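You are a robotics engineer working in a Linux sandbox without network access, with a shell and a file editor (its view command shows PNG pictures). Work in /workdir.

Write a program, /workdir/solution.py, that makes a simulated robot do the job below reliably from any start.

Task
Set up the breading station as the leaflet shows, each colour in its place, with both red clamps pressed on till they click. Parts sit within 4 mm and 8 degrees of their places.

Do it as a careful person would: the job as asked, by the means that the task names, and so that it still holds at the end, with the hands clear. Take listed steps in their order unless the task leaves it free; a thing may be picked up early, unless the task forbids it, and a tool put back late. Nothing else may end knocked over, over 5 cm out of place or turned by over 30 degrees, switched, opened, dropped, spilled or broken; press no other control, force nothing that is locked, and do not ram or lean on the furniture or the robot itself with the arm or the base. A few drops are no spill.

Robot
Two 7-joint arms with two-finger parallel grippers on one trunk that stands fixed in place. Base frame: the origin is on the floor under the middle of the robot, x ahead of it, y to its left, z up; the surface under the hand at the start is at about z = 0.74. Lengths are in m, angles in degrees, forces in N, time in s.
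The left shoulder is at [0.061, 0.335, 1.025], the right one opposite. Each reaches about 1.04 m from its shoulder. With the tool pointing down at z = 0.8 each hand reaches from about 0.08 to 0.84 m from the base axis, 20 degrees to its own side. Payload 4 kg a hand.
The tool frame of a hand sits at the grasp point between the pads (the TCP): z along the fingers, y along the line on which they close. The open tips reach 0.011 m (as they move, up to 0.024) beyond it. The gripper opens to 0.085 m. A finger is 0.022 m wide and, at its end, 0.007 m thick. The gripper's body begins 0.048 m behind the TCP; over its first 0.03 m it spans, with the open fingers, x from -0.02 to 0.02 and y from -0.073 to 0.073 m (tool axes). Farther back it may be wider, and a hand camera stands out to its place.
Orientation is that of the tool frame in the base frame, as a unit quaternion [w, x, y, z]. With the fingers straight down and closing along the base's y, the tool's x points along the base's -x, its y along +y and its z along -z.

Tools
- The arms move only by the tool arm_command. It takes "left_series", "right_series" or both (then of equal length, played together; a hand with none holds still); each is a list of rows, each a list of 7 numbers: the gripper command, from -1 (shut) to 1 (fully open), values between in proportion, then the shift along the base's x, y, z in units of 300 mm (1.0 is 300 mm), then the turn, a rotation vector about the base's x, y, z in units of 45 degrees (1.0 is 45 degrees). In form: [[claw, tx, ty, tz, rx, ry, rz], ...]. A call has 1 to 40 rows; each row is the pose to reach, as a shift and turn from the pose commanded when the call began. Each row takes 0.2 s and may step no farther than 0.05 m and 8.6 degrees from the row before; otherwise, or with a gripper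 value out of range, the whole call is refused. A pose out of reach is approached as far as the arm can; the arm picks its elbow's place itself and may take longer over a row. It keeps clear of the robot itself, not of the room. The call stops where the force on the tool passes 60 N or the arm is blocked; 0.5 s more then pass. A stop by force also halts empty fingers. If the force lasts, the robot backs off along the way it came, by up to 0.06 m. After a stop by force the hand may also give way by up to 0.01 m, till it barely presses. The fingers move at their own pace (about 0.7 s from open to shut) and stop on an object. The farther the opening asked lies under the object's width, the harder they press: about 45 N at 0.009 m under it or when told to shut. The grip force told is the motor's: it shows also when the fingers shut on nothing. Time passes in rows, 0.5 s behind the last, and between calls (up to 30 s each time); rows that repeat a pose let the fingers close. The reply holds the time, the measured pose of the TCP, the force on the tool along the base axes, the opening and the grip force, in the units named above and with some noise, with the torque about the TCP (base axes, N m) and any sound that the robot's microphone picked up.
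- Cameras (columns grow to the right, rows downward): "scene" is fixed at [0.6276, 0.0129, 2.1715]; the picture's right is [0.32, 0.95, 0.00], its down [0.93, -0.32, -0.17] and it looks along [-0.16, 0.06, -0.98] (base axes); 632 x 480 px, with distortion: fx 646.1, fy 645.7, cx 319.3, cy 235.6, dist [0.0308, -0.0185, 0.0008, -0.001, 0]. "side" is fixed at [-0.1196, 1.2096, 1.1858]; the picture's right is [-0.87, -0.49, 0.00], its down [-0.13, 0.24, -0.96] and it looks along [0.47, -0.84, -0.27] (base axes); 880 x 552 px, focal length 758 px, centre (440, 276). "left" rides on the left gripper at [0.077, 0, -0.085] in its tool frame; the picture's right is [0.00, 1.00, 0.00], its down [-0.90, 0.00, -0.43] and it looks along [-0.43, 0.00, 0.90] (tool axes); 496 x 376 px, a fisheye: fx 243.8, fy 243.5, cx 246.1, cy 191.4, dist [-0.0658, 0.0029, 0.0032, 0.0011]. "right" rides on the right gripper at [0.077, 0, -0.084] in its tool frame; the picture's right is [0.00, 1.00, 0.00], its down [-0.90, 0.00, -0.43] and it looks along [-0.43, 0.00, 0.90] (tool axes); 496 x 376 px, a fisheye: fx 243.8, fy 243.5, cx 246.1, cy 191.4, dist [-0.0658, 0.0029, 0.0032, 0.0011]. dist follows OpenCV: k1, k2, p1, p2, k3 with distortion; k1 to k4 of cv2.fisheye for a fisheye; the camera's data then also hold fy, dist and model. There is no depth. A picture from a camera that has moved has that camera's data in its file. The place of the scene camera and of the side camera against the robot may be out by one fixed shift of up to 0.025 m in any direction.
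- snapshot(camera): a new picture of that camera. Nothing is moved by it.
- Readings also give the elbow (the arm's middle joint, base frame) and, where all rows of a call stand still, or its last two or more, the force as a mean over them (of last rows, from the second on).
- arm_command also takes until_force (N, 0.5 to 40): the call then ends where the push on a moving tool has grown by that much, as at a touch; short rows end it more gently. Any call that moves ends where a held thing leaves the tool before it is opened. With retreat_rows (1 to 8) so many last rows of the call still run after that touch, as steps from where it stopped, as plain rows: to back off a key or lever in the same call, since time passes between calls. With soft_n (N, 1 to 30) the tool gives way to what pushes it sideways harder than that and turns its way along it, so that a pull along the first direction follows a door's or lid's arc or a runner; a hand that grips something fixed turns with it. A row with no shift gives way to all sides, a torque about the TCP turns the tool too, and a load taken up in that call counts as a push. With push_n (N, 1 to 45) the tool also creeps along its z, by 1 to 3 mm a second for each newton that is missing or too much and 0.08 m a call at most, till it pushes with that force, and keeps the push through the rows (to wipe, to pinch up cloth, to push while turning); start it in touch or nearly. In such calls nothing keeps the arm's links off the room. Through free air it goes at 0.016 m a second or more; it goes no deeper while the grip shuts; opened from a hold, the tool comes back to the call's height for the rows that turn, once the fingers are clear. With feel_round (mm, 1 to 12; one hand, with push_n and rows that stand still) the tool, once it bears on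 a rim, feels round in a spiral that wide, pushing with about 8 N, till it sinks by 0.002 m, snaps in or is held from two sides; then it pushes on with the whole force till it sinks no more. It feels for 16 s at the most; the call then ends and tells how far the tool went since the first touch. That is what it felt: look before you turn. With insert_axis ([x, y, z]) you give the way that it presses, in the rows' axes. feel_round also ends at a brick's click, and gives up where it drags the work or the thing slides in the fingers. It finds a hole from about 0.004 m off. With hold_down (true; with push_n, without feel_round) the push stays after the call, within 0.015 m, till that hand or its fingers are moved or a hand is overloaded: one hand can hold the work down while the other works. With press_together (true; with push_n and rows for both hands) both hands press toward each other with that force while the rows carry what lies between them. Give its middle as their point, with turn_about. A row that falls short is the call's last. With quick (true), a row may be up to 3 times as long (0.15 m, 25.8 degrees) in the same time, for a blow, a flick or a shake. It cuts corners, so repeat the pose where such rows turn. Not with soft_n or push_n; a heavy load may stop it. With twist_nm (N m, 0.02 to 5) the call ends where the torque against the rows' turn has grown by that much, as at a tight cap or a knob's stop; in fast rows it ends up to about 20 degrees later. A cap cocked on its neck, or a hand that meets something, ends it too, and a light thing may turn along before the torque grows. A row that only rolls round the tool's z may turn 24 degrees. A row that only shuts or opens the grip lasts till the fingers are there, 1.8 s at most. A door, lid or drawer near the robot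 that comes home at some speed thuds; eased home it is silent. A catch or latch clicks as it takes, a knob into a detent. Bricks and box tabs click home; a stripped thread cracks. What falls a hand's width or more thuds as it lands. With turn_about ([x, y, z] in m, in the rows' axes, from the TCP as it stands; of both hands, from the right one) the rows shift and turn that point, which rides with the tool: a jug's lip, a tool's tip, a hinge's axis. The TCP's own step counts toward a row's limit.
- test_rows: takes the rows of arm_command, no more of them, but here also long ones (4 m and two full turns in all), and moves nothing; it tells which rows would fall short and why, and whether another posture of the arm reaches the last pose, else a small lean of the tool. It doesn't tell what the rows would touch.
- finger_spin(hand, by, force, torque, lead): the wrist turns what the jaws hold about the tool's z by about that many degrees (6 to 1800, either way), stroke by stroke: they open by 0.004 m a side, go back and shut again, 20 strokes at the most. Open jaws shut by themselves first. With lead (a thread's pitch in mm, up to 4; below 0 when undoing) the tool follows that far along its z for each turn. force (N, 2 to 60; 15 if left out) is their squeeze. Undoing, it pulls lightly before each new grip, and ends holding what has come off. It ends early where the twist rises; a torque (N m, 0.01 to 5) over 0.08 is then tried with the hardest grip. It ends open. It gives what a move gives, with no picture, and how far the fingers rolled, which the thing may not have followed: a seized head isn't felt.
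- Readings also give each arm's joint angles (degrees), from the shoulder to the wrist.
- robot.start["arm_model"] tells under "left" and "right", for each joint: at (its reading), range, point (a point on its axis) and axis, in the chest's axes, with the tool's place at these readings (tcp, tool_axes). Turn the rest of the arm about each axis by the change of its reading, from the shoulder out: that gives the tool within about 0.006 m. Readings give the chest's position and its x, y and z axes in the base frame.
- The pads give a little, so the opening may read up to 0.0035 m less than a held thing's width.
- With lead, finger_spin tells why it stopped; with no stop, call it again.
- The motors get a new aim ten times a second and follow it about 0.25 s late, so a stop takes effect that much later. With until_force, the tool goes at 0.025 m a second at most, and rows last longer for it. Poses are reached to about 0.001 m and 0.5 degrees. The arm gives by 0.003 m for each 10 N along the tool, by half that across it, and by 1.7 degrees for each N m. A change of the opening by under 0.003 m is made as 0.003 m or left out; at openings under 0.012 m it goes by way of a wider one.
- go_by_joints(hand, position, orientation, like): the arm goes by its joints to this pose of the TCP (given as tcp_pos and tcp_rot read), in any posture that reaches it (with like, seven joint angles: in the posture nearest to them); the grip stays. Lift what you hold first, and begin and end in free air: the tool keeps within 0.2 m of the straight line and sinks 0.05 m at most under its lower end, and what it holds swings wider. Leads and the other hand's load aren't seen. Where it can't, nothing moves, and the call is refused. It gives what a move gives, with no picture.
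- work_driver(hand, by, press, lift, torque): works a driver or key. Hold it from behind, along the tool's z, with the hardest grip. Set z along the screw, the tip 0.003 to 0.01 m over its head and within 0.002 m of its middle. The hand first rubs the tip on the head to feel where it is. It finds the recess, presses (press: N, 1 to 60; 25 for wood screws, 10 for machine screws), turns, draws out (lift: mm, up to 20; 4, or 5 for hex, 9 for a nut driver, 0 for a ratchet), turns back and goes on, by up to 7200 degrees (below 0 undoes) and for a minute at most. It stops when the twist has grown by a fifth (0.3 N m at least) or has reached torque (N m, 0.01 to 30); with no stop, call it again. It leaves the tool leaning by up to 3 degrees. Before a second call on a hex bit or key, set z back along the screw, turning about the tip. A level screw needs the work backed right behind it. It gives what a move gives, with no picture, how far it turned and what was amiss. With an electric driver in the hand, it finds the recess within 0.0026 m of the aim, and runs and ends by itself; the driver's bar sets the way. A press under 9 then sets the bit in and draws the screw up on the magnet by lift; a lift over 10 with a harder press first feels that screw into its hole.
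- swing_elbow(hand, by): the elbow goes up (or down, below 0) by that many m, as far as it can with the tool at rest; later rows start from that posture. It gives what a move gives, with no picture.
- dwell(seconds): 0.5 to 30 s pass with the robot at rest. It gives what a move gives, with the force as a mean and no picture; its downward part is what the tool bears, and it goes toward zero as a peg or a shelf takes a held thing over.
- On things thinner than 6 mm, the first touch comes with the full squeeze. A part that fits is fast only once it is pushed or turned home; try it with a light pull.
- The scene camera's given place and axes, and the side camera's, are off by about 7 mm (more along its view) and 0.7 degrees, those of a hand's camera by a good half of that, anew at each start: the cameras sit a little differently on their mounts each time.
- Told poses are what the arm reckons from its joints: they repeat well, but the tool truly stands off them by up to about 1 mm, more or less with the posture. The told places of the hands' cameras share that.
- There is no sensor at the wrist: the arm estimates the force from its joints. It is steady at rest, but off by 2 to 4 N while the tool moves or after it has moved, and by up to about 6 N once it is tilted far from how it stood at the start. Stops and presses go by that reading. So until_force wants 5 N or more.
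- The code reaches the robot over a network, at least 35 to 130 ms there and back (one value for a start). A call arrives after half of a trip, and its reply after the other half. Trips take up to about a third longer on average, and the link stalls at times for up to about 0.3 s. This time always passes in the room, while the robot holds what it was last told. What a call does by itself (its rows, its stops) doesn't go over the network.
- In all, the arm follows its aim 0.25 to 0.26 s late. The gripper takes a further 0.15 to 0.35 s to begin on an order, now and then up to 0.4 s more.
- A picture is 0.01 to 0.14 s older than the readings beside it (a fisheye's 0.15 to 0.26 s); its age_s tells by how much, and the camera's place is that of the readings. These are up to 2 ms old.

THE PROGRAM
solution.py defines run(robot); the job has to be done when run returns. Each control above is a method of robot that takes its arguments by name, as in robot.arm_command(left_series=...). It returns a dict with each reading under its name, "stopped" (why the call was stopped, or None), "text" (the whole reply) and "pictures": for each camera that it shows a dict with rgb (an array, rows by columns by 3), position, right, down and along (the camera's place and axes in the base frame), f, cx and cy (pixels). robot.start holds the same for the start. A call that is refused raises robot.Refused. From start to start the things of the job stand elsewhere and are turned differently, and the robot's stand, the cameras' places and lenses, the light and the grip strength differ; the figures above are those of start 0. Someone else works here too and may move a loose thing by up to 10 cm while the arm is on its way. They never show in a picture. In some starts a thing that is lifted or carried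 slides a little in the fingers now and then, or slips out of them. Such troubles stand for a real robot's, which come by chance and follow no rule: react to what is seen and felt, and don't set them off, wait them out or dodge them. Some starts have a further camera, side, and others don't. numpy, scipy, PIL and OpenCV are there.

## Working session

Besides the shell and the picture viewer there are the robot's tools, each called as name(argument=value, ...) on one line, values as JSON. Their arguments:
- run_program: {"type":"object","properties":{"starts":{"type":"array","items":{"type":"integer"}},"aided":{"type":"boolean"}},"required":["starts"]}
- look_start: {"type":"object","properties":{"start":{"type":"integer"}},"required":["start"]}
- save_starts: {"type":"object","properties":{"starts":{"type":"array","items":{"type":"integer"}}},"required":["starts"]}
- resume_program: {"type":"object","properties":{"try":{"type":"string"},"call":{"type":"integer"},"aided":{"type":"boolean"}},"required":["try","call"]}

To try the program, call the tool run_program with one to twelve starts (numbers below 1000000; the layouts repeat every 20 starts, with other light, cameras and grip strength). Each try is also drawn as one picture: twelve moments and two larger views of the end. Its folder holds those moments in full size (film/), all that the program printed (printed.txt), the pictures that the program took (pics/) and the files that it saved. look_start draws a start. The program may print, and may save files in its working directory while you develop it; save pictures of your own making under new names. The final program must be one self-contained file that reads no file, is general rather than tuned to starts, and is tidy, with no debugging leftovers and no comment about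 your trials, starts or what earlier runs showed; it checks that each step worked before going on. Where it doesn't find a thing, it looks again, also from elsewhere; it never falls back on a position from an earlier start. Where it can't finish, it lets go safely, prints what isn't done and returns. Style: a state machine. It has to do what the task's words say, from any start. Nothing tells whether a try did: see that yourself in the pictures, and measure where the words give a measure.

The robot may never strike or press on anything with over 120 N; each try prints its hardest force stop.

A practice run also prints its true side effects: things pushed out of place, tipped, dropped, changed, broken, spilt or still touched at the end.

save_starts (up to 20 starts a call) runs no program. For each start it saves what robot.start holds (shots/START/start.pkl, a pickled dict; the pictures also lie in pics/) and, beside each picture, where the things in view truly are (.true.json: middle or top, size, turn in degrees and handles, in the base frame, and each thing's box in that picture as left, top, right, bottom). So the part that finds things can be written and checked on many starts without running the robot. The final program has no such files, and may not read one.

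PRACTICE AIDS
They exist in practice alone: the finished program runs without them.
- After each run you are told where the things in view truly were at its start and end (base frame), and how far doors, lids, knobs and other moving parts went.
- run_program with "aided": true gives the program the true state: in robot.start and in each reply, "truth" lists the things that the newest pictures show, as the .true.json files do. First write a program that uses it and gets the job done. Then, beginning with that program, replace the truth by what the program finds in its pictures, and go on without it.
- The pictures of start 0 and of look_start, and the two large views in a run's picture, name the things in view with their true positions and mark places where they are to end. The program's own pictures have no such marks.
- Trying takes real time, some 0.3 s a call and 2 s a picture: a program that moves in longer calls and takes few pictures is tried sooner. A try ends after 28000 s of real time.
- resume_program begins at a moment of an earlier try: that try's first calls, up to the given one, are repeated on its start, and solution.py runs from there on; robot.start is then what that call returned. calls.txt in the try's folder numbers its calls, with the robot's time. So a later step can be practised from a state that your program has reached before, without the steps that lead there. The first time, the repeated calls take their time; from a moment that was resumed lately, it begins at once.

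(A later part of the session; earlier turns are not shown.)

View /workdir/view/a.png

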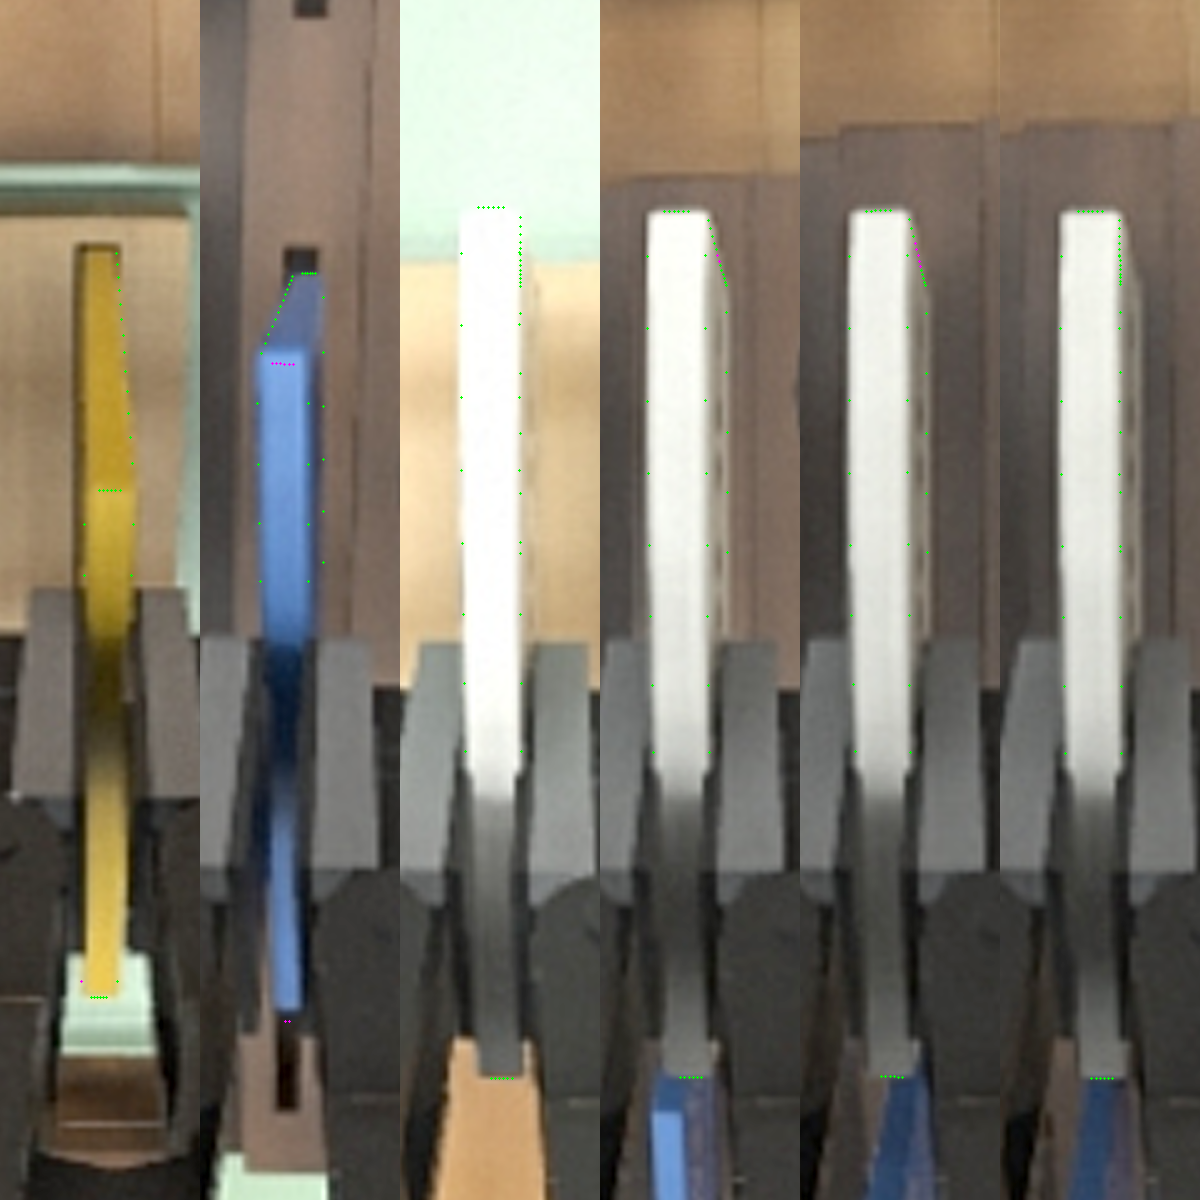

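```bash
cd /workdir && ls && wc -l src/*.py && cat build.sh && cat src/f_bench.py
```

```text
build.sh
dev
pics
runs
shots
solution.py
src
src_007
src_010
src_012
start0
view
  140 src/a_head.py
  241 src/b_shapes.py
  358 src/c_vision.py
  229 src/d_hand.py
  134 src/e_parts.py
  316 src/f_bench.py
  114 src/g_plan.py
  395 src/h_job.py
   81 src/z_dev.py
 2008 total
#!/bin/bash
# ./build.sh [dev [extra.py]] 
cd /workdir
python - "$@" <<'P'
import glob,sys
parts=[open(f).read().strip('\n') for f in sorted(glob.glob('src/[a-y]_*.py'))]
if sys.argv[1:]: parts+=[open(f).read().strip('\n') for f in ['src/z_dev.py']+sys.argv[2:]]
open('solution.py','w').write('\n\n\n'.join(parts)+'\n')
compile(open('solution.py').read(),'solution.py','exec')
P
wc -l solution.py
# ----------------------------------------------------------------------- what is known of the bench

GOOD_FIT, FOUND_FIT, SURE_FIT = 0.55, 0.68, 0.76    # to confirm a pose, take a new one, look no more
FLOORS = (3, 14, 24, 33, 44, 60)                    # heights in mm on which a part may come to lie
NEAR, STRAIGHT = 3.3 * MM, 6.5                      # how well a part has to sit in its place


def standing(pose, within=10):
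    return abs(pose[2, 3] - TRAY_FLOOR) < 3 * MM and lean(pose) < within


def levelled(shape, pose, floor):
    """The pose set upright on a floor, with the shape's middle where it was."""
    middle = carry(pose, shape.middle)
    return shift(*middle[:2], floor) @ turn(Z, heading(pose)) @ shift(*-shape.middle[:2])


def variations(shape, pose):
    """Poses round a fitted one, from which a better fit may be reached."""
    pivot = shift(z=shape.middle[2])
    rolls = range(0, 360, 30 if standing(pose) else 15) if shape.spin == 360 else ()
    turns = [turn(Z, angle) @ turn(X, -3) for angle in rolls]
    if not standing(pose):
        turns += [turn(axis, angle) for axis in (X, Y, Z) for angle in (-14, 14)]
    return [pose @ pivot @ change @ inverse(pivot) for change in turns]


def fit_held(part, taken, view, opening, covers):
    """Fits a held part: as it was taken, else slid straight down, else also turned by a touch."""
    pads = view.tool @ shift(z=finger_reach(opening) - 0.01)
    pads = pads @ turn(Y, np.degrees(np.arctan2(-pads[2, 0], -pads[2, 2])))
    slid = [pads @ spot(0, 0, down) @ inverse(pads) @ taken for down in range(4, 25, 4)]
    plays = ((0.3, 0.5, 0.3, 0.7, 0.5, 0.7), (0.3, 0.5, 10, 0.7, 0.5, 0.7),
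             (2, 0.3, 8, 0.7, 3, 0.7), (6, 1, 8, 3, 10, 4))
    return fit_near(part.shape, taken, [view], plays, covers, pads, [part.pose, *slid])


@dataclass
class Goal:
    holder: Thing       # what the part is to stand in or on
    place: np.ndarray   # in the holder's frame
    mouth: float        # how far above that place it enters its opening; 0 if there is none
    detour: float = 0.0     # what it costs that this is only a stop on the way

    @property
    def pose(self):
        return self.holder.pose @ self.place


class Bench:
    def __init__(self):
        self.table = Thing("table", None, np.eye(4))
        self.base, self.block = Thing("base", BASE), Thing("spoon block", BLOCK)
        self.trays = []
        self.parts = station_parts()

    # The room that things take

    def loose(self):
        return [part for part in self.parts if not part.placed]

    def part_solids(self, without=None):
        return [solid for part in self.parts if part is not without for solid in part.solids()]

    def covers(self, base=None):
        """What spoils the edges of the base, where it is or at another pose: the parts on it, with
        the rims of the openings that they fill, and the others."""
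        step = np.eye(4) if base is None or self.base.pose is None else base @ inverse(self.base.pose)
        return [solid for part in self.parts
                for solid in (moved(step, part.solids(), 4 * MM) if part.placed else part.solids())]

    def solids(self, without=None):
        stands = [solid for part in self.parts for solid in part.stand]
        return self.base.solids() + self.block.solids() + stands + self.part_solids(without)

    def leaflet(self):
        """The room behind the base, where the leaflet leans."""
        x, y = self.base.pose[:2, 3]
        return moved(shift(x + 0.2, y, TABLE) @ turn(Y, 20), [box((0, 200), (-220, 220), (0, 320))])

    def obstacles(self, without=None, wary=False):
        """All that is known. Trays not found may be anywhere, and so may parts if it is wary."""
        unknown = 0 if len(self.trays) == 2 else 12
        if wary and any(part.pose is None for part in self.parts):
            unknown = 135
        room = moved(shift(z=TABLE), [box((150, 1200), (-1200, 1200), (-50, unknown))])
        if self.base.pose is not None:
            room += self.solids(without) + self.leaflet()
        return Boxes(room + [solid for tray in self.trays for solid in tray.solids()])

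    def neighbours(self, part, distance, pose=None):
        """The other parts that come so near to a part, at its own pose or another."""
        body = Boxes(moved(part.pose if pose is None else pose, part.shape.solids, distance))
        return [other for other in self.parts if other is not part and other.pose is not None
                and body.contain(carry(other.pose, other.shape.points)).any()]

    # The base and the other holders

    def find_base(self, view, middle):
        """Looks for the base, with the parts that it carries, and tells whether it is there."""
        overhead = Overhead([view], middle, 0.36)
        guesses = [pose for _, pose in overhead.search(BASE, np.eye(4), TABLE, 4)]
        guesses += [self.base.pose] * (self.base.pose is not None)
        for pan in (part for part in self.parts[:3] if part.placed):
            guesses += [pose @ turn(Z, angle) @ inverse(pan.seat) for angle in (0, 180) for _, pose
                        in overhead.search(pan.shape, np.eye(4), TABLE + FLOOR * MM, 1)]
        fit = max((refine(BASE, pose, [view], (20, 20, 8, 1, 1, 5), (8, 6, 4, 3, 2), self.covers(pose))
                   for pose in guesses), key=lambda fit: fit.support * min(fit.count, 100))
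        if self.base.pose is None:
            found, (distance, angle) = fit.support > FOUND_FIT and fit.count > 100, (np.inf, 0)
        else:
            found, (distance, angle) = fit.support > FOUND_FIT and fit.count > 45, gap(fit.pose, self.base.pose)
        if found and (distance > 4 * MM or angle > 2):
            self.move(self.base, levelled(BASE, fit.pose, TABLE))
        return found

    def calibrate(self, views):
        """Fits the camera's mount and the base together, and tells whether that worked."""
        fit = refine(BASE, self.base.pose, views, (10, 10, 2, 0.1, 0.1, 3),
                     (12, 9, 6, 4, 3, 2, 1.5, 1.5, 1.5), self.part_solids(), mount=True)
        if fit.support > 0.75:
            self.move(self.base, fit.pose)
        else:
            views[0].mount[:] = np.eye(4)
        return fit.support > 0.75

    def colour_balance(self, views):
        """The gains that give the base its true colour in a camera's pictures."""
        lines = ((-106, DECK), (31, DECK), (-70, FLOOR), (-37, FLOOR), (0, FLOOR), (63, HOLE_RAIL))
        points = carry(self.base.pose, MM * np.array([(x, *at) for x in range(-170, 171, 10) for at in lines]))
        colours = [sample(view.image, view.project(points)[None])[0][view.sees(points)] for view in views]
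        gains = WALNUT / np.median(np.concatenate(colours), axis=0)
        return gains / gains[1]

    def move(self, holder, pose):
        for part in self.parts:
            if part.placed and holder is self.base:
                part.pose = pose @ inverse(holder.pose) @ part.pose
        holder.pose = pose

    def track_holder(self, holder, views):
        """Follows the base or the block by new views, and tells whether they leave it in no doubt."""
        guess = levelled(holder.shape, holder.pose, TABLE if holder is self.base else TRAY_FLOOR)
        plays = (1, 1, 0.5, 0.1, 0.1, 0.2), (5, 5, 1, 0.5, 0.5, 2)
        fit = fit_near(holder.shape, guess, views, plays, self.covers())
        if fit.support > FOUND_FIT and fit.count > 35:
            self.move(holder, fit.pose)
        return fit.support > 0.45 or fit.count < 35

    def find_holder(self, shape, floor, overhead):
        return max((refine(shape, pose, overhead.views, (10, 10, 0.3, 0.2, 0.2, 3), (6, 4, 3, 2),
                           self.base.solids() + self.part_solids())
                    for _, pose in overhead.search(shape, np.eye(4), floor, 4)),
                   key=lambda fit: fit.merit)

    # Finding the parts

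    def areas(self, part):
        """The middles of the areas in which to look for a part, the likeliest first."""
        base = self.base.pose[:2, 3]
        hints = [part.last] + [other.pose for other in self.loose() if other.step == part.step]
        hint = next((pose[:2, 3] for pose in hints if pose is not None), base)
        beside = [(0.48, base[1] + y) for y in (0.35, -0.35)]
        if len(self.trays) == 2:
            beside = [tray.pose[:2, 3] for tray in self.trays]
        around = [hint + 0.17 * np.array(way) for way in ((-1, 0), (0, 1), (0, -1), (1, 0))]
        areas = [hint, *sorted([base, *beside], key=lambda middle: norm(middle - hint)), *around]
        return np.clip(areas, (0.33, -0.62), (0.66, 0.62))

    def identify(self, overhead):
        """Brings what is known of the standing things in an area up to date."""
        views = overhead.views
        for part in self.loose():
            if part.pose is not None:
                fit = refine(part.shape, part.pose, views, (2, 2, 1, 1, 1, 3), covers=self.solids(part))
                if fit.count > 25 * len(views) and fit.merit < 0.4:
                    part.lose()
        guesses = {part: overhead.search(part.shape, np.eye(4), TRAY_FLOOR, 40)
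                   for part in self.loose() if part.merit < SURE_FIT}
        for part in 2 * list(guesses):
            if part.merit < SURE_FIT:
                self.try_poses(part, guesses[part], views, 10, (10, 10, 3, 3, 3, 20), (4, 3, 2, 1.5))
        tray = self.find_holder(TRAY, TABLE, overhead)
        if tray.merit > 0.6 and gap(tray.pose, self.base.pose)[0] > 0.2:
            self.trays = [other for other in self.trays if gap(other.pose, tray.pose)[0] > 0.22]
            self.trays.append(Thing("tray", TRAY, tray.pose))
        block = self.find_holder(BLOCK, TRAY_FLOOR, overhead)
        if block.merit > FOUND_FIT:
            self.block.pose = block.pose

    def hunt(self, part, overhead):
        """Looks for a part that may lie in any way and on anything."""
        for level in (True, False):
            if part.merit < SURE_FIT:
                guesses = [guess for rest in part.shape.rests(level) for floor in FLOORS
                           for guess in overhead.search(part.shape, rest, TABLE + floor * MM, 3)]
                guesses.sort(key=lambda guess: -guess[0])
                self.try_poses(part, guesses, overhead.views, 20, (10, 10, 10, 15, 15, 20),
                               (7, 5, 4, 3, 2, 1.5))

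    def try_poses(self, part, guesses, views, count, play, reaches):
        """Fits the first of the guesses that have room, and takes the best if it is good enough."""
        shape, covers, middle = part.shape, self.solids(part), shift(*part.shape.middle)
        others, ground = Boxes(self.part_solids(part) + self.leaflet()), self.obstacles(part)
        base, openings = Boxes(self.base.solids()), Boxes(moved(self.base.pose, OPENINGS))

        def overlap(pose):
            core = carry(pose, shape.core)
            return (others.contain(core) | base.contain(core) & ~openings.contain(core)).mean()

        def worth(fit):
            doubts = sum(gap(fit.pose @ middle, pose @ middle)[0] < 4 * MM for pose in part.doubted)
            return fit.merit - 0.06 * doubts

        def best(poses, reaches):
            fits = [refine(shape, pose, views, play, reaches,
                           covers + moved(pose, part.rack) * bool(standing(pose))) for pose in poses]
            return max((fit for fit in fits if overlap(fit.pose) < 0.02
                        and ground.clearance(carry(fit.pose, shape.points)) < 6 * MM),
                       key=worth, default=Fit(np.eye(4), 0, 0))

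        fit = best(itertools.islice((pose for _, pose in guesses if overlap(pose) < 0.15), count), reaches)
        while fit.merit > 0.2:
            other = best(variations(shape, fit.pose), (10, 7, 5, 3, 2, 1.5))
            if worth(other) < worth(fit) + 0.01:
                break
            fit = other
        if worth(fit) > max(GOOD_FIT if part.setbacks else FOUND_FIT, part.merit):
            part.pose, part.merit = fit.pose, worth(fit)
            if standing(fit.pose):
                part.stand = moved(fit.pose, part.rack)

    def track(self, part, views):
        """Follows a part at rest, and tells whether the views and the newest of them bear it out."""
        shape, covers = part.shape, self.solids(part)
        guess, plays = part.pose, ((3, 3, 2, 3, 3, 5), (6, 6, 6, 10, 10, 15))
        if standing(guess, within=2):
            guess = levelled(shape, guess, TRAY_FLOOR)
            plays = (3, 3, 0.4, 0.7, 0.7, 5), (6, 6, 3, 3, 3, 15)
        fit = fit_near(shape, guess, views, plays, covers)
        newest = refine(shape, fit.pose, views[-1:], [0.5] * 6, (2,), covers)
        if fit.outline < GOOD_FIT or fit.colour < 0.1 or newest.count > 15 and newest.support < 0.5:
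            part.doubted.append(part.pose)
            return False
        part.pose = fit.pose
        return True

    def find_at(self, part, pose, views):
        """Looks for a part where it was put, and tells whether it is about there."""
        covers, pivot = self.solids(part), shift(*carry(pose, Z * part.mouth / 2))
        plays = (0.6, 0.6, 0.5, 1, 1, 3), (0.6, 0.6, 0.5, 5, 5, 5)
        fit = fit_near(part.shape, pose, views, plays, covers, pivot)
        if fit.support < FOUND_FIT - 0.06:
            fit = fit_near(part.shape, fit.pose, views, (plays[0], (5, 5, 5, 4, 4, 8)), covers)
        found = fit.support > 0.45 and fit.colour > 0.2
        if found:
            part.pose = fit.pose
        return found

    # The parts' places

    def seats(self, part):
        """The places in the base that are open to a part; parts that are alike share theirs."""
        return [Goal(self.base, twin.seat @ turn(Z, angle), part.mouth)
                for twin in self.loose() if twin.shape is part.shape
                for angle in range(0, 360, part.shape.spin or 90)]

    def check_seat(self, part):
        """Notes whether a part sits in an open place of its kind, and if so makes that its own."""
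        part.placed = False
        middle = shift(*part.shape.middle)
        for goal in self.seats(part):
            distance, angle = gap(part.pose @ middle, goal.pose @ middle)
            if (distance < NEAR and (angle if part.shape.spin else lean(part.pose)) < STRAIGHT
                    and part.snapped == part.snaps):
                owner = min(self.parts, key=lambda other: gap(other.seat, goal.place)[0])
                owner.seat, part.seat, part.placed = part.seat, goal.place, True
                break
        return part.placed

    def stops(self, part, due):
        """Places where a part can be set down: out of the way, or to be taken with a better grasp."""
        goals = self.tray_stops(part)
        if part.shape.spin == 360:
            holes = [(self.base, part.seat, part.mouth)] * due
            if self.block.pose is not None:
                holes += [(self.block, spot(x, 0, 0), 20 * MM) for x in BLOCK_HOLES]
            goals += [Goal(holder, place @ turn(Z, angle), mouth, 2.5)
                      for holder, place, mouth in holes for angle in range(0, 360, 15)]
        for goal in goals:
            goal.detour += self.hindrance(part, goal.pose)
        better = self.hindrance(part, part.pose) - 0.5
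        return [goal for goal in goals
                if gap(goal.pose, part.pose)[0] > 0.02 or self.hindrance(part, goal.pose) < better]

    def hindrance(self, part, pose):
        """How much a part at a pose would be in the way of low ones that are due before it."""
        points = carry(pose, part.shape.points)[:, :2]
        low = [other.pose[:2, 3] for other in self.loose()
               if other.step < part.step and other.pose is not None and other.shape.middle[2] < 0.03]
        return sum(5 * ramp(norm(points - place, axis=1).min(), 0.06, 0.03) for place in low)

    def tray_stops(self, part):
        """Free places on the trays; a part that needs a rack to stand is laid down."""
        shape, others, goals = part.shape, Boxes(self.solids(part)), []
        rests = [turn(Z, angle) @ shape.resting(up) for angle in range(0, 360, 45)
                 for up in ((Y, -Y) if part.rack else (Z,))]
        for tray, x, y, rest in itertools.product(self.trays, range(-135, 136, 45), (-50, 0, 50), rests):
            goal = Goal(tray, spot(x, y, 4) @ rest, 0, 6 if part.rack else 3)
            on_tray = (abs(carry(goal.place, shape.points)[:, :2]) < (0.168, 0.103)).all()
            handy = -0.8 < goal.pose[0, 2] < 0.1
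            if on_tray and handy and gap(goal.pose, part.pose)[0] > 0.06:
                room = others.clearance(carry(goal.pose, shape.points))
                goal.detour += ramp(room, 0.03, 0.01)
                goals += [goal] * bool(room > 0.01)
        return goals
```

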